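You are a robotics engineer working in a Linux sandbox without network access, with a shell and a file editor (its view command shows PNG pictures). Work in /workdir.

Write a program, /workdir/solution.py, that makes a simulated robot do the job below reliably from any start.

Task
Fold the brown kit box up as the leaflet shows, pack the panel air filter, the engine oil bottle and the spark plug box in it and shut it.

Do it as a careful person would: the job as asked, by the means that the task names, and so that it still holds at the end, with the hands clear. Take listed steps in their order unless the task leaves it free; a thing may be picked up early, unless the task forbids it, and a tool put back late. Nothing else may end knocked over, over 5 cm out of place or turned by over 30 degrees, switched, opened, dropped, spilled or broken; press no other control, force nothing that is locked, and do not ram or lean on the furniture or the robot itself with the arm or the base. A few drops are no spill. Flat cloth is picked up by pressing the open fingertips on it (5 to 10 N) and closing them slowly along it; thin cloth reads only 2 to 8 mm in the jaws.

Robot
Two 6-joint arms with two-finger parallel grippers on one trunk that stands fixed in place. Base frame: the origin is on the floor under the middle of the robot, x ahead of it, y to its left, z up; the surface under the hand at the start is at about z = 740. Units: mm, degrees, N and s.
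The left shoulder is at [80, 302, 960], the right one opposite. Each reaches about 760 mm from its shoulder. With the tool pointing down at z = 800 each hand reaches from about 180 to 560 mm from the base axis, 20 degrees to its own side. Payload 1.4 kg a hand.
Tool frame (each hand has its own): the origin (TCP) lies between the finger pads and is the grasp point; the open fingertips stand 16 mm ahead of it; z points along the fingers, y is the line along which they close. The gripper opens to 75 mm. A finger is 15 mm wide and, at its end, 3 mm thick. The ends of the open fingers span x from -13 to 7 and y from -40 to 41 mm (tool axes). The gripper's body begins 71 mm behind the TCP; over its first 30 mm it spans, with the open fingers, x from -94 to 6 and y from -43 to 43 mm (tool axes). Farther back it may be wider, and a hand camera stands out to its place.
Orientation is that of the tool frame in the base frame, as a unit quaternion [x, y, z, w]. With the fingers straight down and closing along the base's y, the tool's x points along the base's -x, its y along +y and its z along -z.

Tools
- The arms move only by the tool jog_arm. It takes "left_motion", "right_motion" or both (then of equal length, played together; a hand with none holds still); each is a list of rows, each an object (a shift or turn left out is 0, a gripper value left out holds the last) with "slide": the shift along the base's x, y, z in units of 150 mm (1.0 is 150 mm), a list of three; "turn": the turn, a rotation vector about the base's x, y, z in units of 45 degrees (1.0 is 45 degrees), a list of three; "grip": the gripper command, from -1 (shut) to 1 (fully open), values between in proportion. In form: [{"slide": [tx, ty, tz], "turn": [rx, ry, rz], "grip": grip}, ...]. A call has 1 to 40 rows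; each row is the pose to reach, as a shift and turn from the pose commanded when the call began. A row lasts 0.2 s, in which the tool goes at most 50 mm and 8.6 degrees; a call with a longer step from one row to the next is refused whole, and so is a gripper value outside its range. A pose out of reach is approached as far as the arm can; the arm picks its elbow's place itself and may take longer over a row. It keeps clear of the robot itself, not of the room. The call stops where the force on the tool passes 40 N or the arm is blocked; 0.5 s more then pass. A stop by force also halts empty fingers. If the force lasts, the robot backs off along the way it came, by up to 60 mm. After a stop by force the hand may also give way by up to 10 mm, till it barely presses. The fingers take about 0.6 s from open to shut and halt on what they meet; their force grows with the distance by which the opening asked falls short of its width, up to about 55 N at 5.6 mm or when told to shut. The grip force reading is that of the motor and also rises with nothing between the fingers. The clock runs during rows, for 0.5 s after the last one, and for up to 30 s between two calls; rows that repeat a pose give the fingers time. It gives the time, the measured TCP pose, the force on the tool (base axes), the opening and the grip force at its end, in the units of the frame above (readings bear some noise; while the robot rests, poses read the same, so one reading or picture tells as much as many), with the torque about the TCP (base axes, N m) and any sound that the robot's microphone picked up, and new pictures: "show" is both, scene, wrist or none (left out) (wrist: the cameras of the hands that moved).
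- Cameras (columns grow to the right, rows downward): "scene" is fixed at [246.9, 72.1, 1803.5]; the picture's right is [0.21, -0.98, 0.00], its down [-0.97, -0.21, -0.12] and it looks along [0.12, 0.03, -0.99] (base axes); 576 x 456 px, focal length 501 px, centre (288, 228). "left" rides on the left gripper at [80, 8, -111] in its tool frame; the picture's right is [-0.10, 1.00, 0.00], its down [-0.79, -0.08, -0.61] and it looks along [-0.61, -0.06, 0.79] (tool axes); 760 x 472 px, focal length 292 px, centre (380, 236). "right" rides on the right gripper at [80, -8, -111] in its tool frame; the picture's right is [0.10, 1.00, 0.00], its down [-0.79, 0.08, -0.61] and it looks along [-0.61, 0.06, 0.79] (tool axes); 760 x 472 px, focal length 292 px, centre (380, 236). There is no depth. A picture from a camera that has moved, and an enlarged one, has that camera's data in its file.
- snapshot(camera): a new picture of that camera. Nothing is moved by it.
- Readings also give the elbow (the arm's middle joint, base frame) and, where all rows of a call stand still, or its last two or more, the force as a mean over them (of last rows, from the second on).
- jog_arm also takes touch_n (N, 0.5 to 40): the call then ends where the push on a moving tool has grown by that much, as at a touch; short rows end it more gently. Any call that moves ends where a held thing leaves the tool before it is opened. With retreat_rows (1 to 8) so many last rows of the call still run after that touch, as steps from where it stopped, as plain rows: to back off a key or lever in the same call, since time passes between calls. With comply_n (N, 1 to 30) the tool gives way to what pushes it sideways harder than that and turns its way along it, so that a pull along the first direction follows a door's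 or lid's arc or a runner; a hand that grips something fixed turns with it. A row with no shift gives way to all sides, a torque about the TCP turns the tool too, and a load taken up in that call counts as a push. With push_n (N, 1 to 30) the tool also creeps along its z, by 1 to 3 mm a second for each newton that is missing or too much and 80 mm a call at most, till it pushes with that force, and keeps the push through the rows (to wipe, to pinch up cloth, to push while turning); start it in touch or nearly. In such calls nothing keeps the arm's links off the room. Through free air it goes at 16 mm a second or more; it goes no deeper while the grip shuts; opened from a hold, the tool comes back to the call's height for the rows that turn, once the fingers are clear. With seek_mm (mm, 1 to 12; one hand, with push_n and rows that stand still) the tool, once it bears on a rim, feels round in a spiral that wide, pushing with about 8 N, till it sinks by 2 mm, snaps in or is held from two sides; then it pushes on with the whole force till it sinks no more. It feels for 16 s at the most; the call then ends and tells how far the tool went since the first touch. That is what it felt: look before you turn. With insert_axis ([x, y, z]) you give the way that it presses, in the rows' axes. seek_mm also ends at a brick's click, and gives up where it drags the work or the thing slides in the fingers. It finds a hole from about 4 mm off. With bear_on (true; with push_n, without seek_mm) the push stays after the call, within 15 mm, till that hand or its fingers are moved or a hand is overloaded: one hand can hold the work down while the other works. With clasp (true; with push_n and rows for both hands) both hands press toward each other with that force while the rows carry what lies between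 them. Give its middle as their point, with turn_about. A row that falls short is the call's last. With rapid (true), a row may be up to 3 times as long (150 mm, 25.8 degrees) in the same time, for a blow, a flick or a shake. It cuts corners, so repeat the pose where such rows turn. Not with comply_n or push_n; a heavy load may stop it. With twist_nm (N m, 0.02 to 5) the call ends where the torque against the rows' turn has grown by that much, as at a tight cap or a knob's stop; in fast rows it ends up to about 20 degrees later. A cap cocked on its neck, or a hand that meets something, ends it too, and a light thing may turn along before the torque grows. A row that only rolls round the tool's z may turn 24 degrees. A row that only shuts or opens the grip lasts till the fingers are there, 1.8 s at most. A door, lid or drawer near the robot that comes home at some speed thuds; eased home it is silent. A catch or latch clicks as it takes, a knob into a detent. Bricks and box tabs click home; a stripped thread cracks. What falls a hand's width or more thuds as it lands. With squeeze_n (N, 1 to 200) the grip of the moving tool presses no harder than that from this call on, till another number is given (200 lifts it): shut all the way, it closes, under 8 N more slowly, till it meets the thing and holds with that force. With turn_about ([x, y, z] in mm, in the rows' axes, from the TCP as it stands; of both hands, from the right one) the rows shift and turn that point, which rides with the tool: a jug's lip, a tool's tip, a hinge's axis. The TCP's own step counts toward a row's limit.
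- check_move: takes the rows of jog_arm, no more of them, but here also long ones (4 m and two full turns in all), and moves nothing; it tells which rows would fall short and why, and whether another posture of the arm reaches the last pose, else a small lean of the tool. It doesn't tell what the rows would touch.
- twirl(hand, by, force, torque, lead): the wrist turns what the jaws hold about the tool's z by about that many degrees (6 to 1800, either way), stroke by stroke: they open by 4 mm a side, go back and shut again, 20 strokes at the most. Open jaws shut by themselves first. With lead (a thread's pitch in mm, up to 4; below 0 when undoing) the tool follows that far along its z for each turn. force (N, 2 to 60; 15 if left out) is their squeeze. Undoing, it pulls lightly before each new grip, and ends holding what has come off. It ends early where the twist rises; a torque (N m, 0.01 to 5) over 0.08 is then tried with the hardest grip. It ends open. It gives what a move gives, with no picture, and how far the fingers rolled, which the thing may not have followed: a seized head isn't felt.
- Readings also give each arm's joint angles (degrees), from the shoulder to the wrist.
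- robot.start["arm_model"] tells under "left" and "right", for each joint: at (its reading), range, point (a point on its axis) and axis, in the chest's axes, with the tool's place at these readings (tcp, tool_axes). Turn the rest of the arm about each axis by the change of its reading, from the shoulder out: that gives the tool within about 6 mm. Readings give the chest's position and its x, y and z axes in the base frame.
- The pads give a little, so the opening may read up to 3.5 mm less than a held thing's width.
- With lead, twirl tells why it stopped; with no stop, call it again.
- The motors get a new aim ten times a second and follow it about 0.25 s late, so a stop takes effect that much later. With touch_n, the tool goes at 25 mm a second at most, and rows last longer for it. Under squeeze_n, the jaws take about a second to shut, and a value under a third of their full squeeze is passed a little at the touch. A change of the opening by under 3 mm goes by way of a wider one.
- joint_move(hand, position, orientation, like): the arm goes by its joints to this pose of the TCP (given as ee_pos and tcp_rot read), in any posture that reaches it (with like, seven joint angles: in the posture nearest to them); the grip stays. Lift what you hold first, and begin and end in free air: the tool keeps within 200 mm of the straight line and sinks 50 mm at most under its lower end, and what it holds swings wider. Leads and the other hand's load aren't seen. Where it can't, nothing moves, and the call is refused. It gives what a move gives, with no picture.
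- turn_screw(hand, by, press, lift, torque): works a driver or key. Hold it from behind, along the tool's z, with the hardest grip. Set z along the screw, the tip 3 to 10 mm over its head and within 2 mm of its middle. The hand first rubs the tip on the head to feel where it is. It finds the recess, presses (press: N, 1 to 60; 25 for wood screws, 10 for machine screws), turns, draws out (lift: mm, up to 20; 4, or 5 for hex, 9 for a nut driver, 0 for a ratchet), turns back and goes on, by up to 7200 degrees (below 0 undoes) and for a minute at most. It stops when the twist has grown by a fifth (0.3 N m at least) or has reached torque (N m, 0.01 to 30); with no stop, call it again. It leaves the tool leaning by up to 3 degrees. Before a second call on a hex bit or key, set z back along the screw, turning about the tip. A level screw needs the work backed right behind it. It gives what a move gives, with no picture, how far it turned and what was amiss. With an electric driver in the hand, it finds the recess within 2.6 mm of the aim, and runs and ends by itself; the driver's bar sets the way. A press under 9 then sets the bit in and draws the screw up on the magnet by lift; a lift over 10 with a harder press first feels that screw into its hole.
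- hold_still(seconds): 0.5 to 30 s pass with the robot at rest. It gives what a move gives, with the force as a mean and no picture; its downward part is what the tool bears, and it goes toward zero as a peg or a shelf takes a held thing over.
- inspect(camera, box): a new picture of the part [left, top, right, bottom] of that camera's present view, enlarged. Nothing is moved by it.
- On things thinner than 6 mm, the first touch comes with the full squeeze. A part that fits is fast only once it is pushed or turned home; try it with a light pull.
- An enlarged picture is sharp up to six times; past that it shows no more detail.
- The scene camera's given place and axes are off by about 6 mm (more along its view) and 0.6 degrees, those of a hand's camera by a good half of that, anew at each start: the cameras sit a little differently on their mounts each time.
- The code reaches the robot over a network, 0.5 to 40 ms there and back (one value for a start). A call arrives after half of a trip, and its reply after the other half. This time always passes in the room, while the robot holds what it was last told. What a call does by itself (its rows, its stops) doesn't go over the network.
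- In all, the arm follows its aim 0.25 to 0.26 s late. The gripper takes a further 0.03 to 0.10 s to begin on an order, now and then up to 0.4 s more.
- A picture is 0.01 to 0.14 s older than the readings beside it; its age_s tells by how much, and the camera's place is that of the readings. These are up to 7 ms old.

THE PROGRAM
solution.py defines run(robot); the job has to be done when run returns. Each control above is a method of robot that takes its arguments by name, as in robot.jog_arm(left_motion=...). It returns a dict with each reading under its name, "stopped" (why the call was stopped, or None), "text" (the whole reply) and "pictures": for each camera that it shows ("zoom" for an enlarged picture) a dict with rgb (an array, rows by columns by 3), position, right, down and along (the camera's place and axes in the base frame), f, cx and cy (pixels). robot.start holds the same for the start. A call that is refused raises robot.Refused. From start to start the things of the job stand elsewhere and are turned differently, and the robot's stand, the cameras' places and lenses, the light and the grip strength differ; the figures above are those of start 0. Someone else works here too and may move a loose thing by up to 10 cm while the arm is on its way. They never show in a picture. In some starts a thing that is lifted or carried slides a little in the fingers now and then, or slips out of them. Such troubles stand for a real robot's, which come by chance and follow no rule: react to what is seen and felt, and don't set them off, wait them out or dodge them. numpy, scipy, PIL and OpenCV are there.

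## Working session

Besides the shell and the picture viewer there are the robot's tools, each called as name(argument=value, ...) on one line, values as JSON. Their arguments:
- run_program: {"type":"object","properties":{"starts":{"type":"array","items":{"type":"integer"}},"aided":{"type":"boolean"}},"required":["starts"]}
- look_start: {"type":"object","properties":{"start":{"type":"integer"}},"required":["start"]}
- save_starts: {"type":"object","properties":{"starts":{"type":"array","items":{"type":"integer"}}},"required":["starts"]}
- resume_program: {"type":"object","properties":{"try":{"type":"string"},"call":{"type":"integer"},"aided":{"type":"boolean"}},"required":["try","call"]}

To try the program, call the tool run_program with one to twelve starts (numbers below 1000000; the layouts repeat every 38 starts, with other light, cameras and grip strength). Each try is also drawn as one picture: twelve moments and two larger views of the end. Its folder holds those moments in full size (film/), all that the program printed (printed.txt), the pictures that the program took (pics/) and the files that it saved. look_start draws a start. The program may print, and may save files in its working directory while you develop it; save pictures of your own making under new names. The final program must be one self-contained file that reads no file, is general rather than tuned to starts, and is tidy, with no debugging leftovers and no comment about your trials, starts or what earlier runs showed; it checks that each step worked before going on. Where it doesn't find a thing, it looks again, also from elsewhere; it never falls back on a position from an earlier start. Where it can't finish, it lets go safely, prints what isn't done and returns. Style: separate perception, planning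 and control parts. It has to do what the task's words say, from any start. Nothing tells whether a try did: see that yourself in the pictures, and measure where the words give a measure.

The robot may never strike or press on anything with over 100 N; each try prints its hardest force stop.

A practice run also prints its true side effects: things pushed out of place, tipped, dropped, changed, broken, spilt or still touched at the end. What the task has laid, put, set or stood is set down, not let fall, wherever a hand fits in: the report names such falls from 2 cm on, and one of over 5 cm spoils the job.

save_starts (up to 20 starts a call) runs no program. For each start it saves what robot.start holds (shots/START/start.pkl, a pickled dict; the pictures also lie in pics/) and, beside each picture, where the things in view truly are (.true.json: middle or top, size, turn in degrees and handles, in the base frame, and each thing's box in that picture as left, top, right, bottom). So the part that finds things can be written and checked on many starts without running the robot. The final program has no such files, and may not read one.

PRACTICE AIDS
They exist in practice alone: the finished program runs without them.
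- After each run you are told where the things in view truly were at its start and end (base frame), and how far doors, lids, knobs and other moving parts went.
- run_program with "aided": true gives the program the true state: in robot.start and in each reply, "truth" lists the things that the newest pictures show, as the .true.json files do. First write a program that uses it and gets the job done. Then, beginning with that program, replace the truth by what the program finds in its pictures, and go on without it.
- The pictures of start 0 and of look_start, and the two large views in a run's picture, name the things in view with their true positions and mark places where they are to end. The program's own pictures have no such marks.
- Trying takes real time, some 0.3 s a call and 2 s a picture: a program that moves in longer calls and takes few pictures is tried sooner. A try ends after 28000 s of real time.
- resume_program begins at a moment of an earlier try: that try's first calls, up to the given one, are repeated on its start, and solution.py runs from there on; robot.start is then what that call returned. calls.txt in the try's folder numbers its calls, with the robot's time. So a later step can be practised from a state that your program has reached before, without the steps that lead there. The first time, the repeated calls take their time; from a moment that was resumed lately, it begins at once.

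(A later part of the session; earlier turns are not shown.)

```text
truly, parts that move: brown kit box left front ear turns from 90 (shut) to 0 (open) degrees: -0 at the start, -16.9 to 172 on the way, 89.5 at the end; brown kit box left outer wall turns from 90 (shut) to 0 (open) degrees: -0 at the start, -0 to 90.8 on the way, 89.5 at the end; brown kit box left wall top turns from 90 (shut) to 0 (open) degrees: 0 at the start, 0 to 98.5 on the way, 93.7 at the end; brown kit box left inner wall turns from 90 (shut) to 0 (open) degrees: 0 at the start, 0 to 106.5 on the way, 85.6 at the end; brown kit box front wall turns from 90 (shut) to 0 (open) degrees: 0 at the start, 0 to 142.4 on the way, 84.9 at the end; brown kit box left back ear turns from 90 (shut) to 0 (open) degrees: 0 at the start, -4.8 to 172 on the way, 89.5 at the end; brown kit box right front ear turns from 90 (shut) to 0 (open) degrees: -0 at the start, -16.9 to 172 on the way, 89.5 at the end; brown kit box back wall turns from 90 (shut) to 0 (open) degrees: -0 at the start, -0 to 139.1 on the way, 88.3 at the end
The box is folded, packed and shut.

start 5065: the program ran to its end; ended at 672 s after 485 calls; force stops 1, the hardest at 45 N; side effects: none; picture: runs/111_start5065/film.png
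truly, at the start (base frame, mm): brown kit box middle [412.0, -45.0, 741.0], turned -153.0 degrees; panel air filter middle [569.0, 317.0, 750.0], turned 44.0 degrees; brown kit box inside top [414.0, -49.0, 743.0], turned -153.0 degrees; engine oil bottle middle [465.0, -371.0, 752.0], turned 47.0 degrees; spark plug box middle [305.0, 175.0, 752.0], turned 24.0 degrees; brown kit box right outer wall middle [303.0, -101.0, 741.0], turned to -0.0 degrees (shut 90.0, open 0.0); brown kit box right wall top middle [274.0, -115.0, 741.0], turned to 0.0 degrees (shut 90.0, open 0.0); brown kit box right back ear middle [348.0, -175.0, 741.0], turned to 0.0 degrees (shut 90.0, open 0.0); brown kit box right inner wall middle [246.0, -130.0, 741.0], turned to 0.0 degrees (shut 90.0, open 0.0); brown kit box right front ear middle [269.0, -20.0, 741.0], turned to -0.0 degrees (shut 90.0, open 0.0); brown kit box right lid wing middle [400.0, -248.0, 741.0], turned to 0.0 degrees (shut 90.0, open 0.0); brown kit box back wall middle [452.0, -124.0, 741.0], turned to -0.0 degrees (shut 90.0, open 0.0); brown kit box front wall middle [372.0, 33.0, 741.0], turned to 0.0 degrees (shut 90.0, open 0.0); brown kit box lid middle [491.0, -200.0, 741.0], turned to -0.0 degrees (shut 90.0, open 0.0); brown kit box left front ear middle [476.0, 85.0, 741.0], turned to -0.0 degrees (shut 90.0, open 0.0); brown kit box left back ear middle [555.0, -70.0, 741.0], turned to 0.0 degrees (shut 90.0, open 0.0)
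truly, at the end (base frame, mm): brown kit box middle [437.0, 3.0, 741.0], turned -88.0 degrees; engine oil bottle middle [443.0, -45.0, 755.0], turned 4.0 degrees; spark plug box middle [440.0, 3.0, 755.0], turned 3.0 degrees; brown kit box left wall top middle [434.0, 93.0, 800.0], turned to 88.2 degrees (shut 90.0, open 0.0); brown kit box left front ear middle [399.0, 92.0, 772.0], turned to 89.5 degrees (shut 90.0, open 0.0); brown kit box right front ear middle [405.0, -88.0, 772.0], turned to 89.5 degrees (shut 90.0, open 0.0); brown kit box right wall top middle [441.0, -87.0, 799.0], turned to 92.5 degrees (shut 90.0, open 0.0); brown kit box left outer wall middle [434.0, 97.0, 771.0], turned to 89.5 degrees (shut 90.0, open 0.0); brown kit box left inner wall middle [434.0, 89.0, 771.0], turned to 91.1 degrees (shut 90.0, open 0.0); brown kit box left lid wing middle [439.0, 86.0, 776.0], turned to 88.9 degrees (shut 90.0, open 0.0); brown kit box right outer wall middle [441.0, -90.0, 771.0], turned to 89.5 degrees (shut 90.0, open 0.0); brown kit box right inner wall middle [440.0, -83.0, 771.0], turned to 86.8 degrees (shut 90.0, open 0.0); brown kit box right lid wing middle [445.0, -79.0, 776.0], turned to 88.9 degrees (shut 90.0, open 0.0)
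truly, parts that move: brown kit box right outer wall turns from 90 (shut) to 0 (open) degrees: -0 at the start, -0 to 90.7 on the way, 89.5 at the end; brown kit box right wall top turns from 90 (shut) to 0 (open) degrees: 0 at the start, 0 to 96.5 on the way, 92.5 at the end; brown kit box right back ear turns from 90 (shut) to 0 (open) degrees: 0 at the start, -7.1 to 172 on the way, 89.5 at the end; brown kit box right inner wall turns from 90 (shut) to 0 (open) degrees: 0 at the start, 0 to 110.4 on the way, 86.8 at the end; brown kit box right front ear turns from 90 (shut) to 0 (open) degrees: -0 at the start, -11.5 to 172 on the way, 89.5 at the end; brown kit box right lid wing turns from 90 (shut) to 0 (open) degrees: 0 at the start, -0.3 to 89.2 on the way, 88.9 at the end; brown kit box back wall turns from 90 (shut) to 0 (open) degrees: -0 at the start, -0 to 139.1 on the way, 86.8 at the end; brown kit box front wall turns from 90 (shut) to 0 (open) degrees: 0 at the start, 0 to 140.3 on the way, 84.6 at the end
Trying to move the engine oil bottle aside: the engine oil bottle isn't under the hand
The box is folded, packed and shut.

start 5106: the program ran to its end; ended at 727 s after 528 calls; force stops 1, the hardest at 40 N; side effects: none; picture: runs/111_start5106/film.png
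truly, at the start (base frame, mm): brown kit box middle [386.0, 91.0, 741.0], turned 119.0 degrees; panel air filter middle [497.0, 335.0, 750.0], turned 177.0 degrees; brown kit box inside top [382.0, 89.0, 743.0], turned 119.0 degrees; engine oil bottle middle [344.0, -247.0, 752.0], turned 4.0 degrees; spark plug box middle [272.0, 364.0, 752.0], turned 95.0 degrees; brown kit box left lid wing middle [282.0, -85.0, 741.0], turned to 0.0 degrees (shut 90.0, open 0.0); brown kit box lid middle [233.0, 6.0, 741.0], turned to -0.0 degrees (shut 90.0, open 0.0); brown kit box right inner wall middle [295.0, 254.0, 741.0], turned to 0.0 degrees (shut 90.0, open 0.0); brown kit box right wall top middle [311.0, 226.0, 741.0], turned to 0.0 degrees (shut 90.0, open 0.0); brown kit box back wall middle [309.0, 48.0, 741.0], turned to -0.0 degrees (shut 90.0, open 0.0); brown kit box left back ear middle [366.0, -53.0, 741.0], turned to 0.0 degrees (shut 90.0, open 0.0); brown kit box right front ear middle [405.0, 234.0, 741.0], turned to -0.0 degrees (shut 90.0, open 0.0); brown kit box right outer wall middle [326.0, 198.0, 741.0], turned to -0.0 degrees (shut 90.0, open 0.0); brown kit box tuck flap middle [161.0, -34.0, 741.0], turned to -0.0 degrees (shut 90.0, open 0.0); brown kit box right lid wing middle [182.0, 96.0, 741.0], turned to 0.0 degrees (shut 90.0, open 0.0); brown kit box left outer wall middle [445.0, -16.0, 741.0], turned to -0.0 degrees (shut 90.0, open 0.0)
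truly, at the end (base frame, mm): brown kit box middle [434.0, -2.0, 741.0], turned -88.0 degrees; engine oil bottle middle [438.0, -53.0, 755.0], turned 5.0 degrees; spark plug box middle [436.0, -4.0, 755.0], turned 2.0 degrees; brown kit box right front ear middle [402.0, -93.0, 771.0], turned to 89.5 degrees (shut 90.0, open 0.0); brown kit box right wall top middle [437.0, -92.0, 799.0], turned to 92.7 degrees (shut 90.0, open 0.0); brown kit box left wall top middle [431.0, 88.0, 799.0], turned to 93.8 degrees (shut 90.0, open 0.0); brown kit box left front ear middle [396.0, 87.0, 771.0], turned to 89.5 degrees (shut 90.0, open 0.0); brown kit box right outer wall middle [437.0, -95.0, 771.0], turned to 89.5 degrees (shut 90.0, open 0.0); brown kit box left outer wall middle [431.0, 92.0, 771.0], turned to 89.5 degrees (shut 90.0, open 0.0); brown kit box right inner wall middle [437.0, -88.0, 771.0], turned to 86.6 degrees (shut 90.0, open 0.0); brown kit box right lid wing middle [440.0, -84.0, 776.0], turned to 88.9 degrees (shut 90.0, open 0.0); brown kit box left inner wall middle [431.0, 85.0, 771.0], turned to 85.5 degrees (shut 90.0, open 0.0); brown kit box left lid wing middle [435.0, 81.0, 776.0], turned to 88.9 degrees (shut 90.0, open 0.0)
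truly, parts that move: brown kit box left lid wing turns from 90 (shut) to 0 (open) degrees: 0 at the start, -0.4 to 89.3 on the way, 88.9 at the end; brown kit box lid turns from 90 (shut) to 0 (open) degrees: -0 at the start, -27.9 to 94.6 on the way, 94.5 at the end; brown kit box right inner wall turns from 90 (shut) to 0 (open) degrees: 0 at the start, -0.1 to 111 on the way, 86.6 at the end; brown kit box right wall top turns from 90 (shut) to 0 (open) degrees: 0 at the start, 0 to 97.7 on the way, 92.7 at the end; brown kit box back wall turns from 90 (shut) to 0 (open) degrees: -0 at the start, -0 to 138.6 on the way, 87.8 at the end; brown kit box left back ear turns from 90 (shut) to 0 (open) degrees: 0 at the start, -4 to 172 on the way, 89.5 at the end; brown kit box right front ear turns from 90 (shut) to 0 (open) degrees: -0 at the start, -17.4 to 172 on the way, 89.5 at the end; brown kit box right outer wall turns from 90 (shut) to 0 (open) degrees: -0 at the start, -0 to 90.7 on the way, 89.5 at the end
Trying to pack the spark plug box: the spark plug box has moved
The box is folded, packed and shut.

start 5146: the program ran to its end; ended at 710 s after 524 calls; force stops 1, the hardest at 40 N; side effects: none; picture: runs/111_start5146/film.png
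truly, at the start (base frame, mm): brown kit box middle [349.0, -46.0, 741.0], turned -108.0 degrees; panel air filter middle [292.0, 293.0, 750.0], turned 81.0 degrees; brown kit box inside top [353.0, -47.0, 743.0], turned -108.0 degrees; engine oil bottle middle [431.0, -340.0, 752.0], turned 133.0 degrees; spark plug box middle [573.0, 160.0, 752.0], turned 71.0 degrees; brown kit box left front ear middle [303.0, 92.0, 741.0], turned to -0.0 degrees (shut 90.0, open 0.0); brown kit box right outer wall middle [311.0, -162.0, 741.0], turned to -0.0 degrees (shut 90.0, open 0.0); brown kit box right wall top middle [300.0, -193.0, 741.0], turned to 0.0 degrees (shut 90.0, open 0.0); brown kit box right back ear middle [395.0, -183.0, 741.0], turned to 0.0 degrees (shut 90.0, open 0.0); brown kit box right inner wall middle [290.0, -223.0, 741.0], turned to 0.0 degrees (shut 90.0, open 0.0); brown kit box left outer wall middle [387.0, 71.0, 741.0], turned to -0.0 degrees (shut 90.0, open 0.0); brown kit box left wall top middle [397.0, 101.0, 741.0], turned to 0.0 degrees (shut 90.0, open 0.0); brown kit box left inner wall middle [407.0, 132.0, 741.0], turned to 0.0 degrees (shut 90.0, open 0.0); brown kit box right front ear middle [230.0, -129.0, 741.0], turned to -0.0 degrees (shut 90.0, open 0.0); brown kit box front wall middle [265.0, -18.0, 741.0], turned to 0.0 degrees (shut 90.0, open 0.0); brown kit box right lid wing middle [483.0, -199.0, 741.0], turned to 0.0 degrees (shut 90.0, open 0.0)
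truly, at the end (base frame, mm): brown kit box middle [424.0, 0.0, 741.0], turned -89.0 degrees; engine oil bottle middle [431.0, -48.0, 755.0], turned -176.0 degrees; spark plug box middle [427.0, 0.0, 755.0], turned 1.0 degrees; brown kit box left wall top middle [423.0, 90.0, 800.0], turned to 90.0 degrees (shut 90.0, open 0.0); brown kit box left front ear middle [387.0, 89.0, 772.0], turned to 89.5 degrees (shut 90.0, open 0.0); brown kit box right front ear middle [391.0, -91.0, 772.0], turned to 89.5 degrees (shut 90.0, open 0.0); brown kit box right wall top middle [426.0, -90.0, 799.0], turned to 92.7 degrees (shut 90.0, open 0.0); brown kit box left outer wall middle [422.0, 93.0, 771.0], turned to 89.5 degrees (shut 90.0, open 0.0); brown kit box right outer wall middle [427.0, -94.0, 771.0], turned to 89.5 degrees (shut 90.0, open 0.0); brown kit box left inner wall middle [423.0, 86.0, 771.0], turned to 89.3 degrees (shut 90.0, open 0.0); brown kit box left lid wing middle [426.0, 82.0, 776.0], turned to 88.9 degrees (shut 90.0, open 0.0); brown kit box right inner wall middle [426.0, -87.0, 771.0], turned to 86.6 degrees (shut 90.0, open 0.0); brown kit box right lid wing middle [430.0, -83.0, 776.0], turned to 88.9 degrees (shut 90.0, open 0.0)
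truly, parts that move: brown kit box left front ear turns from 90 (shut) to 0 (open) degrees: -0 at the start, -13.4 to 172 on the way, 89.5 at the end; brown kit box right outer wall turns from 90 (shut) to 0 (open) degrees: -0 at the start, -0 to 90.7 on the way, 89.5 at the end; brown kit box right wall top turns from 90 (shut) to 0 (open) degrees: 0 at the start, -0.2 to 95.6 on the way, 92.7 at the end; brown kit box right back ear turns from 90 (shut) to 0 (open) degrees: 0 at the start, -6.8 to 170.8 on the way, 89.5 at the end; brown kit box right inner wall turns from 90 (shut) to 0 (open) degrees: 0 at the start, -0.2 to 109.4 on the way, 86.6 at the end; brown kit box left outer wall turns from 90 (shut) to 0 (open) degrees: -0 at the start, -0 to 90.7 on the way, 89.5 at the end; brown kit box left wall top turns from 90 (shut) to 0 (open) degrees: 0 at the start, 0 to 91.3 on the way, 90 at the end; brown kit box left inner wall turns from 90 (shut) to 0 (open) degrees: 0 at the start, 0 to 107.8 on the way, 89.3 at the end
The box is folded, packed and shut.

start 5185: the program ran to its end; ended at 703 s after 509 calls; force stops 2, the hardest at 41 N; side effects: none; picture: runs/111_start5185/film.png
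truly, at the start (base frame, mm): brown kit box middle [374.0, -10.0, 741.0], turned -64.0 degrees; panel air filter middle [529.0, 340.0, 750.0], turned 96.0 degrees; brown kit box inside top [378.0, -9.0, 743.0], turned -64.0 degrees; engine oil bottle middle [402.0, -300.0, 752.0], turned 126.0 degrees; spark plug box middle [422.0, 408.0, 752.0], turned -166.0 degrees; brown kit box front wall middle [296.0, -49.0, 741.0], turned to 0.0 degrees (shut 90.0, open 0.0); brown kit box right front ear middle [348.0, -153.0, 741.0], turned to -0.0 degrees (shut 90.0, open 0.0); brown kit box right outer wall middle [429.0, -120.0, 741.0], turned to -0.0 degrees (shut 90.0, open 0.0); brown kit box right wall top middle [443.0, -149.0, 741.0], turned to 0.0 degrees (shut 90.0, open 0.0); brown kit box left front ear middle [245.0, 55.0, 741.0], turned to -0.0 degrees (shut 90.0, open 0.0); brown kit box left inner wall middle [292.0, 157.0, 741.0], turned to 0.0 degrees (shut 90.0, open 0.0); brown kit box left wall top middle [306.0, 129.0, 741.0], turned to 0.0 degrees (shut 90.0, open 0.0); brown kit box right inner wall middle [457.0, -178.0, 741.0], turned to 0.0 degrees (shut 90.0, open 0.0); brown kit box left outer wall middle [320.0, 100.0, 741.0], turned to -0.0 degrees (shut 90.0, open 0.0); brown kit box back wall middle [454.0, 29.0, 741.0], turned to -0.0 degrees (shut 90.0, open 0.0); brown kit box right back ear middle [503.0, -76.0, 741.0], turned to 0.0 degrees (shut 90.0, open 0.0)
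truly, at the end (base frame, mm): brown kit box middle [421.0, -2.0, 741.0], turned -90.0 degrees; engine oil bottle middle [423.0, -52.0, 755.0], turned -176.0 degrees; spark plug box middle [425.0, -3.0, 755.0], turned 179.0 degrees; brown kit box right wall top middle [421.0, -93.0, 799.0], turned to 93.2 degrees (shut 90.0, open 0.0); brown kit box right front ear middle [385.0, -92.0, 771.0], turned to 89.5 degrees (shut 90.0, open 0.0); brown kit box left wall top middle [422.0, 88.0, 800.0], turned to 90.2 degrees (shut 90.0, open 0.0); brown kit box left front ear middle [387.0, 88.0, 771.0], turned to 89.5 degrees (shut 90.0, open 0.0); brown kit box right outer wall middle [421.0, -96.0, 771.0], turned to 89.5 degrees (shut 90.0, open 0.0); brown kit box left outer wall middle [422.0, 91.0, 771.0], turned to 89.5 degrees (shut 90.0, open 0.0); brown kit box right inner wall middle [421.0, -89.0, 771.0], turned to 86.1 degrees (shut 90.0, open 0.0); brown kit box right lid wing middle [424.0, -85.0, 776.0], turned to 88.9 degrees (shut 90.0, open 0.0); brown kit box left inner wall middle [422.0, 84.0, 771.0], turned to 89.1 degrees (shut 90.0, open 0.0); brown kit box left lid wing middle [425.0, 80.0, 776.0], turned to 88.9 degrees (shut 90.0, open 0.0)
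truly, parts that move: brown kit box front wall turns from 90 (shut) to 0 (open) degrees: 0 at the start, 0 to 141.9 on the way, 84.7 at the end; brown kit box right front ear turns from 90 (shut) to 0 (open) degrees: -0 at the start, -14.9 to 172 on the way, 89.5 at the end; brown kit box right outer wall turns from 90 (shut) to 0 (open) degrees: -0 at the start, -0 to 90.6 on the way, 89.5 at the end; brown kit box right wall top turns from 90 (shut) to 0 (open) degrees: 0 at the start, 0 to 93.9 on the way, 93.2 at the end; brown kit box left front ear turns from 90 (shut) to 0 (open) degrees: -0 at the start, -14.9 to 172 on the way, 89.5 at the end; brown kit box left inner wall turns from 90 (shut) to 0 (open) degrees: 0 at the start, 0 to 111.3 on the way, 89.1 at the end; brown kit box left wall top turns from 90 (shut) to 0 (open) degrees: 0 at the start, 0 to 94 on the way, 90.2 at the end; brown kit box right inner wall turns from 90 (shut) to 0 (open) degrees: 0 at the start, 0 to 111.3 on the way, 86.1 at the end
The box is folded, packed and shut.

start 5225: the program ran to its end; ended at 745 s after 542 calls; force stops 2, the hardest at 46 N; side effects: none; picture: runs/111_start5225/film.png
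truly, at the start (base frame, mm): brown kit box middle [384.0, -169.0, 741.0], turned 83.0 degrees; panel air filter middle [436.0, 116.0, 750.0], turned 34.0 degrees; brown kit box inside top [380.0, -168.0, 743.0], turned 83.0 degrees; engine oil bottle middle [469.0, -471.0, 752.0], turned 62.0 degrees; spark plug box middle [335.0, 245.0, 752.0], turned 48.0 degrees; brown kit box right back ear middle [312.0, -43.0, 741.0], turned to 0.0 degrees (shut 90.0, open 0.0); brown kit box right lid wing middle [223.0, -44.0, 741.0], turned to 0.0 degrees (shut 90.0, open 0.0); brown kit box right inner wall middle [408.0, 16.0, 741.0], turned to 0.0 degrees (shut 90.0, open 0.0); brown kit box right wall top middle [403.0, -15.0, 741.0], turned to 0.0 degrees (shut 90.0, open 0.0); brown kit box right outer wall middle [399.0, -48.0, 741.0], turned to -0.0 degrees (shut 90.0, open 0.0); brown kit box lid middle [211.0, -147.0, 741.0], turned to -0.0 degrees (shut 90.0, open 0.0); brown kit box back wall middle [296.0, -158.0, 741.0], turned to -0.0 degrees (shut 90.0, open 0.0); brown kit box left back ear middle [283.0, -273.0, 741.0], turned to 0.0 degrees (shut 90.0, open 0.0); brown kit box left outer wall middle [368.0, -290.0, 741.0], turned to -0.0 degrees (shut 90.0, open 0.0); brown kit box left wall top middle [364.0, -323.0, 741.0], turned to 0.0 degrees (shut 90.0, open 0.0); brown kit box left lid wing middle [196.0, -249.0, 741.0], turned to 0.0 degrees (shut 90.0, open 0.0)
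truly, at the end (base frame, mm): brown kit box middle [422.0, -4.0, 741.0], turned -90.0 degrees; engine oil bottle middle [422.0, -53.0, 755.0], turned 1.0 degrees; spark plug box middle [423.0, -5.0, 755.0], turned 0.0 degrees; brown kit box right wall top middle [422.0, -94.0, 799.0], turned to 92.6 degrees (shut 90.0, open 0.0); brown kit box right front ear middle [386.0, -94.0, 771.0], turned to 89.5 degrees (shut 90.0, open 0.0); brown kit box left wall top middle [421.0, 87.0, 799.0], turned to 93.7 degrees (shut 90.0, open 0.0); brown kit box left front ear middle [386.0, 86.0, 771.0], turned to 89.5 degrees (shut 90.0, open 0.0); brown kit box right outer wall middle [422.0, -97.0, 771.0], turned to 89.5 degrees (shut 90.0, open 0.0); brown kit box left outer wall middle [421.0, 90.0, 771.0], turned to 89.5 degrees (shut 90.0, open 0.0); brown kit box right inner wall middle [422.0, -90.0, 771.0], turned to 86.7 degrees (shut 90.0, open 0.0); brown kit box left inner wall middle [421.0, 83.0, 771.0], turned to 85.6 degrees (shut 90.0, open 0.0); brown kit box right lid wing middle [426.0, -86.0, 776.0], turned to 88.9 degrees (shut 90.0, open 0.0); brown kit box left lid wing middle [425.0, 79.0, 776.0], turned to 88.9 degrees (shut 90.0, open 0.0)
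truly, parts that move: brown kit box right back ear turns from 90 (shut) to 0 (open) degrees: 0 at the start, -10.2 to 172 on the way, 89.5 at the end; brown kit box right lid wing turns from 90 (shut) to 0 (open) degrees: 0 at the start, -0.8 to 93.4 on the way, 88.9 at the end; brown kit box right inner wall turns from 90 (shut) to 0 (open) degrees: 0 at the start, 0 to 111.3 on the way, 86.7 at the end; brown kit box right wall top turns from 90 (shut) to 0 (open) degrees: 0 at the start, 0 to 95.8 on the way, 92.6 at the end; brown kit box right outer wall turns from 90 (shut) to 0 (open) degrees: -0 at the start, -0 to 90.7 on the way, 89.5 at the end; brown kit box lid turns from 90 (shut) to 0 (open) degrees: -0 at the start, -30.1 to 94.9 on the way, 94.8 at the end; brown kit box back wall turns from 90 (shut) to 0 (open) degrees: -0 at the start, -0 to 140.6 on the way, 87.5 at the end; brown kit box left back ear turns from 90 (shut) to 0 (open) degrees: 0 at the start, -5.4 to 167.7 on the way, 89.5 at the end
Trying to move the spark plug box aside: stopped in row 3 (left hand): the force on the tool passed its limit at 46 N (the readings are from after the stop); the commanded pose is now the measured one
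The box is folded, packed and shut.

start 5264: the program ran to its end; ended at 658 s after 486 calls; force stops 2, the hardest at 45 N; side effects: none; picture: runs/111_start5264/film.png
truly, at the start (base frame, mm): brown kit box middle [395.0, 50.0, 741.0], turned -103.0 degrees; panel air filter middle [624.0, 298.0, 750.0], turned 89.0 degrees; brown kit box inside top [399.0, 49.0, 743.0], turned -103.0 degrees; engine oil bottle middle [614.0, -149.0, 752.0], turned -11.0 degrees; spark plug box middle [498.0, 354.0, 752.0], turned 75.0 degrees; brown kit box right inner wall middle [353.0, -131.0, 741.0], turned to 0.0 degrees (shut 90.0, open 0.0); brown kit box right wall top middle [360.0, -100.0, 741.0], turned to 0.0 degrees (shut 90.0, open 0.0); brown kit box left inner wall middle [438.0, 232.0, 741.0], turned to 0.0 degrees (shut 90.0, open 0.0); brown kit box right back ear middle [453.0, -82.0, 741.0], turned to 0.0 degrees (shut 90.0, open 0.0); brown kit box right outer wall middle [367.0, -69.0, 741.0], turned to -0.0 degrees (shut 90.0, open 0.0)
truly, at the end (base frame, mm): brown kit box middle [414.0, 2.0, 741.0], turned -90.0 degrees; panel air filter middle [416.0, 44.0, 753.0], turned -1.0 degrees; brown kit box inside top [418.0, 2.0, 743.0], turned -90.0 degrees; engine oil bottle middle [418.0, -44.0, 755.0], turned 1.0 degrees; spark plug box middle [568.0, 409.0, 752.0], turned 6.0 degrees; brown kit box left wall top middle [414.0, 92.0, 800.0], turned to 89.6 degrees (shut 90.0, open 0.0); brown kit box left lid wing middle [479.0, 105.0, 858.0], turned to 0.0 degrees (shut 90.0, open 0.0); brown kit box left front ear middle [380.0, 92.0, 771.0], turned to 89.5 degrees (shut 90.0, open 0.0); brown kit box right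 lid wing middle [479.0, -102.0, 858.0], turned to 0.0 degrees (shut 90.0, open 0.0); brown kit box right wall top middle [414.0, -89.0, 799.0], turned to 93.0 degrees (shut 90.0, open 0.0); brown kit box right front ear middle [379.0, -88.0, 771.0], turned to 89.9 degrees (shut 90.0, open 0.0); brown kit box left outer wall middle [414.0, 95.0, 771.0], turned to 89.5 degrees (shut 90.0, open 0.0); brown kit box right outer wall middle [414.0, -92.0, 771.0], turned to 89.5 degrees (shut 90.0, open 0.0); brown kit box left inner wall middle [414.0, 88.0, 771.0], turned to 89.7 degrees (shut 90.0, open 0.0); brown kit box right inner wall middle [414.0, -85.0, 771.0], turned to 86.2 degrees (shut 90.0, open 0.0); brown kit box right back ear middle [448.0, -88.0, 770.0], turned to 89.8 degrees (shut 90.0, open 0.0)
truly, parts that move: brown kit box right inner wall turns from 90 (shut) to 0 (open) degrees: 0 at the start, 0 to 110.2 on the way, 86.2 at the end; brown kit box right wall top turns from 90 (shut) to 0 (open) degrees: 0 at the start, 0 to 98.3 on the way, 93 at the end; brown kit box left inner wall turns from 90 (shut) to 0 (open) degrees: 0 at the start, 0 to 107.7 on the way, 89.7 at the end; brown kit box right back ear turns from 90 (shut) to 0 (open) degrees: 0 at the start, -7.2 to 171.2 on the way, 89.8 at the end; brown kit box right outer wall turns from 90 (shut) to 0 (open) degrees: -0 at the start, -0 to 90.7 on the way, 89.5 at the end; brown kit box left front ear turns from 90 (shut) to 0 (open) degrees: -0 at the start, -14.2 to 172 on the way, 89.5 at the end; brown kit box left wall top turns from 90 (shut) to 0 (open) degrees: 0 at the start, 0 to 92.6 on the way, 89.6 at the end; brown kit box left outer wall turns from 90 (shut) to 0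 (open) degrees: -0 at the start, -0 to 90.8 on the way, 89.5 at the end
Trying to look at the work: the engine oil bottle isn't seen
Trying to look at the work: the engine oil bottle isn't seen
Stopped: lost sight of the work after trying to pack the engine oil bottle. Not done: packing the engine oil bottle, packing the spark plug box, shutting the lid.

start 5303: the program ran to its end; ended at 663 s after 470 calls; force stops 0; side effects: none; picture: runs/111_start5303/film.png
truly, at the start (base frame, mm): brown kit box middle [500.0, 77.0, 741.0], turned 169.0 degrees; panel air filter middle [545.0, 303.0, 750.0], turned 151.0 degrees; brown kit box inside top [499.0, 73.0, 743.0], turned 169.0 degrees; engine oil bottle middle [602.0, -311.0, 752.0], turned -121.0 degrees; spark plug box middle [386.0, 291.0, 752.0], turned -95.0 degrees; brown kit box right front ear middle [403.0, 185.0, 741.0], turned to -0.0 degrees (shut 90.0, open 0.0); brown kit box right inner wall middle [317.0, 114.0, 741.0], turned to 0.0 degrees (shut 90.0, open 0.0); brown kit box right wall top middle [348.0, 108.0, 741.0], turned to 0.0 degrees (shut 90.0, open 0.0); brown kit box right outer wall middle [380.0, 101.0, 741.0], turned to -0.0 degrees (shut 90.0, open 0.0); brown kit box right lid wing middle [364.0, -75.0, 741.0], turned to 0.0 degrees (shut 90.0, open 0.0); brown kit box front wall middle [517.0, 163.0, 741.0], turned to 0.0 degrees (shut 90.0, open 0.0); brown kit box right back ear middle [369.0, 15.0, 741.0], turned to 0.0 degrees (shut 90.0, open 0.0); brown kit box lid middle [465.0, -94.0, 741.0], turned to -0.0 degrees (shut 90.0, open 0.0); brown kit box tuck flap middle [449.0, -175.0, 741.0], turned to -0.0 degrees (shut 90.0, open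 0.0); brown kit box back wall middle [482.0, -9.0, 741.0], turned to -0.0 degrees (shut 90.0, open 0.0); brown kit box left front ear middle [630.0, 140.0, 741.0], turned to -0.0 degrees (shut 90.0, open 0.0)
truly, at the end (base frame, mm): brown kit box middle [414.0, -8.0, 741.0], turned -89.0 degrees; engine oil bottle middle [417.0, -58.0, 755.0], turned -175.0 degrees; spark plug box middle [416.0, -9.0, 755.0], turned -178.0 degrees; brown kit box right wall top middle [416.0, -98.0, 799.0], turned to 92.6 degrees (shut 90.0, open 0.0); brown kit box right front ear middle [381.0, -99.0, 771.0], turned to 89.5 degrees (shut 90.0, open 0.0); brown kit box left wall top middle [412.0, 83.0, 800.0], turned to 87.5 degrees (shut 90.0, open 0.0); brown kit box left front ear middle [377.0, 82.0, 771.0], turned to 89.5 degrees (shut 90.0, open 0.0); brown kit box right outer wall middle [417.0, -101.0, 771.0], turned to 89.5 degrees (shut 90.0, open 0.0); brown kit box right inner wall middle [416.0, -94.0, 771.0], turned to 86.7 degrees (shut 90.0, open 0.0); brown kit box right lid wing middle [420.0, -90.0, 776.0], turned to 88.9 degrees (shut 90.0, open 0.0); brown kit box left outer wall middle [412.0, 86.0, 771.0], turned to 89.5 degrees (shut 90.0, open 0.0); brown kit box left inner wall middle [412.0, 79.0, 771.0], turned to 91.8 degrees (shut 90.0, open 0.0); brown kit box left lid wing middle [417.0, 75.0, 776.0], turned to 88.9 degrees (shut 90.0, open 0.0); brown kit box front wall middle [353.0, -9.0, 770.0], turned to 84.8 degrees (shut 90.0, open 0.0)
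truly, parts that move: brown kit box right front ear turns from 90 (shut) to 0 (open) degrees: -0 at the start, -12.7 to 172 on the way, 89.5 at the end; brown kit box right inner wall turns from 90 (shut) to 0 (open) degrees: 0 at the start, 0 to 111.4 on the way, 86.7 at the end; brown kit box right wall top turns from 90 (shut) to 0 (open) degrees: 0 at the start, 0 to 93.6 on the way, 92.6 at the end; brown kit box right outer wall turns from 90 (shut) to 0 (open) degrees: -0 at the start, -0 to 90.7 on the way, 89.5 at the end; brown kit box right lid wing turns from 90 (shut) to 0 (open) degrees: 0 at the start, -0.3 to 94.4 on the way, 88.9 at the end; brown kit box front wall turns from 90 (shut) to 0 (open) degrees: 0 at the start, 0 to 140.8 on the way, 84.8 at the end; brown kit box right back ear turns from 90 (shut) to 0 (open) degrees: 0 at the start, -6.8 to 171.4 on the way, 89.5 at the end; brown kit box lid turns from 90 (shut) to 0 (open) degrees: -0 at the start, -24.5 to 95.3 on the way, 95.2 at the end
Trying to move the spark plug box aside: stopped in row 2 (left hand): the held thing left the tool; the commanded pose is now the measured one
The box is folded, packed and shut.

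start 5345: the program ran to its end; ended at 729 s after 541 calls; force stops 2, the hardest at 48 N; side effects: none; picture: runs/111_start5345/film.png
truly, at the start (base frame, mm): brown kit box middle [418.0, -51.0, 741.0], turned -137.0 degrees; panel air filter middle [671.0, 37.0, 750.0], turned 94.0 degrees; brown kit box inside top [421.0, -54.0, 743.0], turned -137.0 degrees; engine oil bottle middle [327.0, -282.0, 752.0], turned -142.0 degrees; spark plug box middle [518.0, 201.0, 752.0], turned -127.0 degrees; brown kit box front wall middle [358.0, 13.0, 741.0], turned to 0.0 degrees (shut 90.0, open 0.0); brown kit box left front ear middle [442.0, 92.0, 741.0], turned to -0.0 degrees (shut 90.0, open 0.0); brown kit box right front ear middle [274.0, -68.0, 741.0], turned to -0.0 degrees (shut 90.0, open 0.0); brown kit box right wall top middle [306.0, -158.0, 741.0], turned to 0.0 degrees (shut 90.0, open 0.0); brown kit box right outer wall middle [329.0, -135.0, 741.0], turned to -0.0 degrees (shut 90.0, open 0.0); brown kit box right inner wall middle [283.0, -179.0, 741.0], turned to 0.0 degrees (shut 90.0, open 0.0); brown kit box left outer wall middle [507.0, 33.0, 741.0], turned to -0.0 degrees (shut 90.0, open 0.0); brown kit box right back ear middle [393.0, -194.0, 741.0], turned to 0.0 degrees (shut 90.0, open 0.0); brown kit box left wall top middle [530.0, 56.0, 741.0], turned to 0.0 degrees (shut 90.0, open 0.0); brown kit box left inner wall middle [553.0, 77.0, 741.0], turned to 0.0 degrees (shut 90.0, open 0.0); brown kit box back wall middle [479.0, -115.0, 741.0], turned to -0.0 degrees (shut 90.0, open 0.0)
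truly, at the end (base frame, mm): brown kit box middle [438.0, 4.0, 741.0], turned -91.0 degrees; panel air filter middle [441.0, 52.0, 753.0], turned 178.0 degrees; brown kit box inside top [442.0, 3.0, 743.0], turned -91.0 degrees; engine oil bottle middle [441.0, -42.0, 755.0], turned -180.0 degrees; spark plug box middle [439.0, 4.0, 755.0], turned 179.0 degrees; brown kit box right wall top middle [437.0, -87.0, 799.0], turned to 92.6 degrees (shut 90.0, open 0.0); brown kit box right front ear middle [401.0, -86.0, 772.0], turned to 89.5 degrees (shut 90.0, open 0.0); brown kit box left front ear middle [403.0, 94.0, 772.0], turned to 89.5 degrees (shut 90.0, open 0.0); brown kit box left wall top middle [439.0, 94.0, 800.0], turned to 88.9 degrees (shut 90.0, open 0.0); brown kit box right outer wall middle [437.0, -90.0, 771.0], turned to 89.5 degrees (shut 90.0, open 0.0); brown kit box left outer wall middle [439.0, 97.0, 771.0], turned to 89.5 degrees (shut 90.0, open 0.0); brown kit box right inner wall middle [437.0, -83.0, 771.0], turned to 86.7 degrees (shut 90.0, open 0.0); brown kit box right lid wing middle [440.0, -79.0, 776.0], turned to 88.9 degrees (shut 90.0, open 0.0); brown kit box left inner wall middle [439.0, 90.0, 771.0], turned to 90.4 degrees (shut 90.0, open 0.0); brown kit box left lid wing middle [441.0, 86.0, 776.0], turned to 88.9 degrees (shut 90.0, open 0.0); brown kit box right back ear middle [470.0, -87.0, 770.0], turned to 89.5 degrees (shut 90.0, open 0.0)
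truly, parts that move: brown kit box front wall turns from 90 (shut) to 0 (open) degrees: 0 at the start, 0 to 139.1 on the way, 84.6 at the end; brown kit box left front ear turns from 90 (shut) to 0 (open) degrees: -0 at the start, -9 to 172 on the way, 89.5 at the end; brown kit box right front ear turns from 90 (shut) to 0 (open) degrees: -0 at the start, -9 to 172 on the way, 89.5 at the end; brown kit box right wall top turns from 90 (shut) to 0 (open) degrees: 0 at the start, 0 to 95.5 on the way, 92.6 at the end; brown kit box right outer wall turns from 90 (shut) to 0 (open) degrees: -0 at the start, -0 to 90.7 on the way, 89.5 at the end; brown kit box right inner wall turns from 90 (shut) to 0 (open) degrees: 0 at the start, 0 to 111.6 on the way, 86.7 at the end; brown kit box left outer wall turns from 90 (shut) to 0 (open) degrees: -0 at the start, -0 to 90.7 on the way, 89.5 at the end; brown kit box right back ear turns from 90 (shut) to 0 (open) degrees: 0 at the start, -9 to 171.9 on the way, 89.5 at the end
The box is folded, packed and shut.

start 5390: the program ran to its end; ended at 309 s after 290 calls; force stops 0; side effects: none; picture: runs/111_start5390/film.png
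truly, at the start (base frame, mm): brown kit box middle [388.0, -102.0, 741.0], turned 112.0 degrees; panel air filter middle [473.0, 212.0, 750.0], turned -146.0 degrees; brown kit box inside top [384.0, -104.0, 743.0], turned 112.0 degrees; engine oil bottle middle [374.0, -400.0, 752.0], turned -132.0 degrees; spark plug box middle [316.0, 186.0, 752.0], turned 89.0 degrees; brown kit box back wall middle [306.0, -135.0, 741.0], turned to -0.0 degrees (shut 90.0, open 0.0); brown kit box left back ear middle [351.0, -242.0, 741.0], turned to 0.0 degrees (shut 90.0, open 0.0); brown kit box left outer wall middle [433.0, -216.0, 741.0], turned to -0.0 degrees (shut 90.0, open 0.0); brown kit box left wall top middle [445.0, -246.0, 741.0], turned to 0.0 degrees (shut 90.0, open 0.0); brown kit box left lid wing middle [263.0, -264.0, 741.0], turned to 0.0 degrees (shut 90.0, open 0.0); brown kit box lid middle [226.0, -167.0, 741.0], turned to -0.0 degrees (shut 90.0, open 0.0); brown kit box left inner wall middle [457.0, -275.0, 741.0], turned to 0.0 degrees (shut 90.0, open 0.0); brown kit box front wall middle [469.0, -69.0, 741.0], turned to 0.0 degrees (shut 90.0, open 0.0); brown kit box left front ear middle [511.0, -177.0, 741.0], turned to -0.0 degrees (shut 90.0, open 0.0); brown kit box right back ear middle [264.0, -27.0, 741.0], turned to 0.0 degrees (shut 90.0, open 0.0); brown kit box right outer wall middle [342.0, 12.0, 741.0], turned to -0.0 degrees (shut 90.0, open 0.0)
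truly, at the end (base frame, mm): brown kit box middle [367.0, 0.0, 742.0], turned 175.0 degrees; panel air filter middle [577.0, 414.0, 750.0], turned -174.0 degrees; brown kit box inside top [367.0, -4.0, 743.0], turned 175.0 degrees; engine oil bottle middle [424.0, -521.0, 752.0], turned 164.0 degrees; spark plug box middle [572.0, 301.0, 752.0], turned 180.0 degrees; brown kit box tuck flap middle [347.0, -250.0, 784.0], turned to 0.9 degrees (shut 90.0, open 0.0); brown kit box right lid wing middle [250.0, -164.0, 759.0], turned to 0.0 degrees (shut 90.0, open 0.0); brown kit box lid middle [353.0, -171.0, 759.0], turned to 17.4 degrees (shut 90.0, open 0.0); brown kit box right front ear middle [259.0, 95.0, 748.0], turned to 0.0 degrees (shut 90.0, open 0.0); brown kit box left lid wing middle [456.0, -181.0, 759.0], turned to 0.1 degrees (shut 90.0, open 0.0); brown kit box right back ear middle [245.0, -77.0, 742.0], turned to 0.1 degrees (shut 90.0, open 0.0); brown kit box back wall middle [360.0, -88.0, 741.0], turned to 0.0 degrees (shut 90.0, open 0.0); brown kit box front wall middle [374.0, 86.0, 749.0], turned to 14.4 degrees (shut 90.0, open 0.0); brown kit box right wall top middle [213.0, 13.0, 742.0], turned to 0.1 degrees (shut 90.0, open 0.0); brown kit box right inner wall middle [181.0, 15.0, 742.0], turned to -0.0 degrees (shut 90.0, open 0.0); brown kit box right outer wall middle [245.0, 10.0, 742.0], turned to 0.2 degrees (shut 90.0, open 0.0)
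truly, parts that move: brown kit box back wall turns from 90 (shut) to 0 (open) degrees: -0 at the start, -0.1 to 9.1 on the way, 0 at the end; brown kit box left back ear turns from 90 (shut) to 0 (open) degrees: 0 at the start, 0 to 0.6 on the way, 0.5 at the end; brown kit box left outer wall turns from 90 (shut) to 0 (open) degrees: -0 at the start, -0 to 0.8 on the way, 0.1 at the end; brown kit box left wall top turns from 90 (shut) to 0 (open) degrees: 0 at the start, 0 to 0.1 on the way, 0.1 at the end; brown kit box left lid wing turns from 90 (shut) to 0 (open) degrees: 0 at the start, 0 to 0.7 on the way, 0.1 at the end; brown kit box lid turns from 90 (shut) to 0 (open) degrees: -0 at the start, -0 to 53.4 on the way, 17.4 at the end; brown kit box left inner wall turns from 90 (shut) to 0 (open) degrees: 0 at the start, 0 to 0 on the way, -0 at the end; brown kit box front wall turns from 90 (shut) to 0 (open) degrees: 0 at the start, 0 to 35.9 on the way, 14.4 at the end
Trying to fold the back wall up: right hand out of reach, approached as far as the arm can
Trying to fold the back wall up: right hand out of reach, approached as far as the arm can
Trying to fold the back wall up: right hand out of reach, approached as far as the arm can
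Trying to fold the back wall up: right hand out of reach, approached as far as the arm can
Stopped: could not fold the back wall up. Not done: folding the box, packing the panel air filter, packing the engine oil bottle, packing the spark plug box, shutting the lid.
```

```bash
cd /workdir; sed -n 1,220p src/d_see.py; grep -n "class Part" -B1 -A26 src/c_box.py; ls runs/111_start4941/pics | grep png | tail -32 | tr '\n' ' '
```

```text
# ======================================================================================================
# Perception: pictures, the flat blank, the parts and the table
# ======================================================================================================

# Ranges of log(red / green), of log(blue / green) and of their sum, counted from the table's own colour.
TINTS = {"table": ((-0.25, 0.25), (-0.16, 0.2), (-9, 9)),
         "card": ((0.42, 0.95), (-0.7, -0.13), (0.08, 9)),
         "white": ((0.25, 0.65), (-0.12, 0.2), (-9, 9)),
         "panel air filter": ((1.0, 9), (-1.2, 0), (0.4, 9)),
         "engine oil bottle": ((-9, 0.05), (-1.2, -0.19), (-9, 9)),
         "spark plug box": ((0.3, 1.1), (-9, -0.4), (-9, 0))}
CELL = 4.0
GRID = np.dstack(np.meshgrid(np.arange(-150, 1100, CELL), np.arange(-800, 800, CELL)))


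class Picture:
    """A picture with its camera's pose. Taking colours relative to the table removes the camera's colour cast."""

    def __init__(self, data, camera):
        self.camera, self.f, self.centre = camera, data["f"], np.array([data["cx"], data["cy"]]) - 0.5
        self.light = np.log(cv2.GaussianBlur(data["rgb"].astype("f4"), (0, 0), 0.7) + 4)
        chroma = self.light[..., ::2] - self.light[..., 1:2]
        teal = (chroma[..., 0] < -0.15) & (abs(chroma[..., 1]) < 0.3) & (self.light[..., 1] > 4.2)
        chroma -= np.median(chroma[teal], axis=0) if teal.mean() > 0.02 else np.float32([-0.42, -0.03])
        self.tint = np.dstack([chroma, chroma.sum(2)])
        self.masks = {}

    def mask(self, name):
        if name not in self.masks:
            low, high = np.transpose(TINTS[name])
            self.masks[name] = ((cv2.inRange(self.tint, low, high) > 0) & (self.light.max(2) > 3.7)).astype("f4")
        return self.masks[name]

    def project(self, points):
        seen = apply(inv(self.camera), points)
        return seen[..., :2] / np.maximum(seen[..., 2:], 1) * self.f + self.centre

    def on_plane(self, pixels, z):
        rays = at_height((pixels - self.centre) / self.f, 1) @ self.camera[:3, :3].T
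        return self.camera[:3, 3] + rays * (z - self.camera[2, 3]) / np.minimum(rays[..., 2:], -1e-3)

    def scale(self, points):
        """Pixels per mm at these points."""
        return self.f / np.maximum(apply(inv(self.camera), points)[..., 2], 30)

    def from_above(self, name):
        return sample(self.mask(name), self.project(at_height(GRID, TABLE + CARD)))


def sample(image, pixels):
    return cv2.remap(image, pixels.clip(-9, 9999).astype("f4"), None, cv2.INTER_LINEAR)


def camera_pose(data):
    u, _, vt = np.linalg.svd(np.c_[data["right"], data["down"], data["along"]])
    return pose(u @ vt, data["position"])


def edge_samples(polygon, step):
    """Evenly spaced points on a polygon's edges, with the outward normals."""
    points, normals = [], []
    for a, b in zip(polygon, np.roll(polygon, -1, 0)):
        count = int(np.linalg.norm(b - a) / step + 0.25)
        points += [a + (k + 0.5) / count * (b - a) for k in range(count)]
        normals += [unit((b - a)[::-1] * [1, -1])] * count
    return np.array(points), np.array(normals)


def search_blank(picture, yaws):
    """The rough pose of the flat blank: its outline is matched with the table as seen from above."""
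    seen = 1.3 * picture.from_above("card") - 0.7 * picture.from_above("table") - 0.3
    half, found = int(320 / CELL), []
    for yaw in yaws:
        shape = np.zeros((2 * half + 1, 2 * half + 1), "f4")
        cv2.fillPoly(shape, [np.int32(16 * (OUTLINE @ rot(EZ, yaw)[:2, :2].T / CELL + half))], 1, shift=4)
        template = 2 * shape - cv2.dilate(shape, np.ones((11, 11), "u1"))
        _, score, _, (column, row) = cv2.minMaxLoc(cv2.matchTemplate(seen, template, cv2.TM_CCORR))
        found.append((score, *GRID[row + half, column + half], yaw))
    return planar(*max(found)[1:], TABLE + CARD / 2)


def match_outline(picture, blank, reach):
    """Points of the blank's cut edge, the pixels within reach where card meets table, and weighted normals."""
    points, normals = edge_samples(OUTLINE, 6)
    points, normals = apply(blank, at_height(points, CARD / 2)), at_height(normals) @ blank[:3, :3].T
    pixels = picture.project(points)
    across = unit(picture.project(points + np.cross(EZ, normals)) - pixels)[:, ::-1] * [-1, 1]
    steps = np.arange(-reach - 5, reach + 5.1, 0.5)
    lines = pixels[:, None] + steps[:, None] * across[:, None]
    drop = -np.gradient(np.exp(sample(picture.light, lines)[..., 0]), axis=1)
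    card, table = (sample(picture.mask(name), lines) > 0.7 for name in ("card", "table"))
    score = drop * (np.roll(card, 6, 1) & np.roll(table, -9, 1) & (abs(steps) <= reach)) / (1 + (steps / reach) ** 2)
    rows, best = np.arange(len(points)), score.argmax(1).clip(1, len(steps) - 2)
    before, peak, after = (drop[rows, best + k] for k in (-1, 0, 1))
    offsets = steps[best] + 0.5 * np.clip((before - after) / (2 * (before - 2 * peak + after) - 1e-6), -1, 1)
    eye = picture.camera[:3, 3] - points
    cut_face = ((eye * normals).sum(1) / eye[:, 2]).clip(0, 3) * CARD * picture.scale(points)
    good = score[rows, best] > 2
    return points[good], (pixels + offsets[:, None] * across)[good], (across / (1 + cut_face[:, None]))[good]


def fit_blank(picture, blank, reaches):
    """Refines the blank's place on the table; None where too little of its edge is seen."""
    for reach in reaches:
        points, pixels, normals = match_outline(picture, blank, reach)
        if len(points) < 60:
            return None
        points = apply(inv(blank), points)
        fit = least_squares(lambda x: ((picture.project(apply(blank @ planar(*x), points)) - pixels) * normals).sum(1),
                            np.zeros(3), loss="cauchy", f_scale=reach / 6)
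        blank = blank @ planar(*fit.x)
    return blank


def fit_camera(picture, blank, reaches, spread=(100, 100, 100, 20, 20, 20)):
    """The pose of the camera that sees the blank as the picture shows it; None where the outline doesn't fit."""
    guess, x = picture.camera, np.zeros(6)

    def misfit(x):
        picture.camera = guess @ small_pose(x)
        return np.r_[((picture.project(points) - pixels) * normals).sum(1), x / spread * reach / 8]

    for reach in reaches:
        points, pixels, normals = match_outline(picture, blank, reach)
        if len(points) < 50:
            return None
        x = least_squares(misfit, x, loss="cauchy", f_scale=reach / 8, x_scale=spread).x
    return picture.camera if np.median(abs(misfit(x))) < 0.6 else None


def fit_part(picture, pixels, size, rounding):
    """Lays a rounded block on the table so that its outline fits these pixels. Gives the misfit and its pose."""
    directions = np.array([(cos(a), sin(a)) for a in range(0, 360, 15)]).T
    corners = list(itertools.product((-1, 1), repeat=3)) * (np.divide(size, 2) - rounding) + size[2] / 2 * EZ
    extent = (pixels @ directions).max(0) + 0.5
    centre, sides, yaw = cv2.minAreaRect(picture.on_plane(pixels, TABLE + size[2] / 2)[:, :2].astype("f4"))
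    scale = picture.scale([*centre, TABLE])

    def misfit(x):
        placed = apply(planar(*x, TABLE), corners)
        outline = picture.project(placed) @ directions + rounding * picture.scale(placed)[:, None]
        return (outline.max(0) - extent) / scale

    fits = [least_squares(misfit, [*centre, yaw + turn], method="lm") for turn in (0, 90)]
    best = min(fits, key=lambda fit: fit.cost)
    return np.sqrt(np.mean(best.fun**2)), planar(*best.x, TABLE)


class Sighting(NamedTuple):
    """A part as it lies: the pose of the middle of its underside, x along its length, and its size."""
    misfit: float
    pose: np.ndarray
    size: np.ndarray

    def corners(self, margin=0.0):
        square = np.array([(-1, -1), (1, -1), (1, 1), (-1, 1)])
        return apply(self.pose, at_height(square * (self.size[:2] / 2 + margin)))


def part_outlines(picture, part):
    """The hulls of the largest patches of a part's colour: as they are, and with the glare that adjoins them."""
    colour = cv2.morphologyEx(picture.mask(part.name), cv2.MORPH_OPEN, np.ones((2, 2), "u1")) * picture.mask(part.name)
    glare = (picture.light.max(2) > 5.1) & (picture.mask("table") == 0)
    for mask, doubt in ((colour > 0, 0), ((colour > 0) | glare, 0.7)):
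        _, labels = cv2.connectedComponents(cv2.dilate(mask.astype("u1"), np.ones((7, 7), "u1")))
        for label, _ in collections.Counter(labels[colour > 0].tolist()).most_common(4):
            yield cv2.convexHull(cv2.findNonZero(np.uint8(mask & (labels == label)))).reshape(-1, 2), doubt


def find_part(picture, part):
    """The best sighting of a part that lies flat or on its edge, or None."""
    length, width, height = part.size
    found = []
    for pixels, doubt in part_outlines(picture, part):
        for size, rarity in (((length, width, height), 0), ((length, height, width), 1.5)):
            misfit, T = fit_part(picture, pixels, size, part.rounding)
            ends = [[(s * (length / 2 + x), 0, 0.7 * size[2]) for x in range(6, 18)] for s in (1, -1)]
            white = sample(picture.mask("white"), picture.project(apply(T, ends))).mean(1)
            T = T @ planar(np.sign(white[0] - white[1]) * part.cap / 2, 0, 0)
            if misfit < 4.5 and np.hypot(*T[:2, 3]) < 950:
                found.append(Sighting(misfit + doubt + rarity, T, np.add(size, [part.cap, 0, 0])))
    return min(found, key=lambda sighting: sighting.misfit, default=None)


def lies_in_box(picture, part, box):
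    """Whether a good share of a part is seen through the open top of the box."""
    mouth = apply(box, at_height(np.dstack(np.meshgrid(np.arange(-82.0, 83), np.arange(-56.0, 57))), WALL))
    return sample(picture.mask(part.name), picture.project(mouth)).sum() > 0.15 * part.size[0] * part.size[1]


def footprint(points, margin=0.0):
    """The cells of the table's grid that lie within a margin of the convex hull of some points."""
    cells = np.zeros(GRID.shape[:2], "u1")
    cv2.fillPoly(cells, [cv2.convexHull(np.int32((np.asarray(points)[:, :2] - GRID[0, 0]) / CELL + 0.5))], 1)
    return distance_from(cells) <= margin


def distance_from(cells):
    return CELL * cv2.distanceTransform(np.uint8(cells == 0), cv2.DIST_L2, 5)


def on_grid(values, points):
    return sample(values, (np.atleast_2d(points)[None, :, :2] - GRID[0, 0]) / CELL)[0]


def view_change(before, after):
    """How unlike two pictures from the same place are, from 0 to 1."""
    first, second = (cv2.GaussianBlur(picture.light, (0, 0), 15).ravel() for picture in (before, after))
    return 1 - abs(np.corrcoef(first, second)[0, 1])


def map_table(pictures, things):
    """The cells where the table is bare, or would be without the given things (each an array of points)."""
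    bare = np.uint8(sum(picture.from_above("table") > 0.5 for picture in pictures) > 0)
    _, labels, stats, _ = cv2.connectedComponentsWithStats(cv2.medianBlur(bare, 5))
    bare = (labels > 0) & (stats[labels, cv2.CC_STAT_AREA] > 0.1 * stats[1:, cv2.CC_STAT_AREA].max())
    covered = np.any([footprint(points, 25) for points in things], axis=0)
    return cv2.medianBlur(np.uint8(footprint(GRID[bare]) & (bare | covered)), 7) > 0


91-
92:class Part(NamedTuple):
93-    """A thing to pack: its coloured body, the length of its cap, and its place to the left in the box."""
94-    name: str
95-    size: tuple
96-    rounding: float
97-    cap: float
98-    slot: float
99-
100-
101-PARTS = (Part("panel air filter", (72, 48, 20), 6, 0, 44),
102-         Part("engine oil bottle", (70, 44, 24), 10, 18, -46),
103-         Part("spark plug box", (85, 24, 24), 3, 0, -2))
104-
105-
425_zoom.png 426_zoom.png 427_zoom.png 432_left.png 446_zoom.png 447_zoom.png 448_zoom.png 449_zoom.png 450_zoom.png 454_right.png 469_zoom.png 470_zoom.png 471_zoom.png 472_zoom.png 473_zoom.png 476_right.png 481_left.png 487_left.png 492_right.png 497_left.png 502_right.png 505_zoom.png 506_zoom.png 507_zoom.png 508_zoom.png 509_zoom.png 512_right.png 518_left.png 523_left.png 528_right.png 533_left.png 538_right.png 
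```

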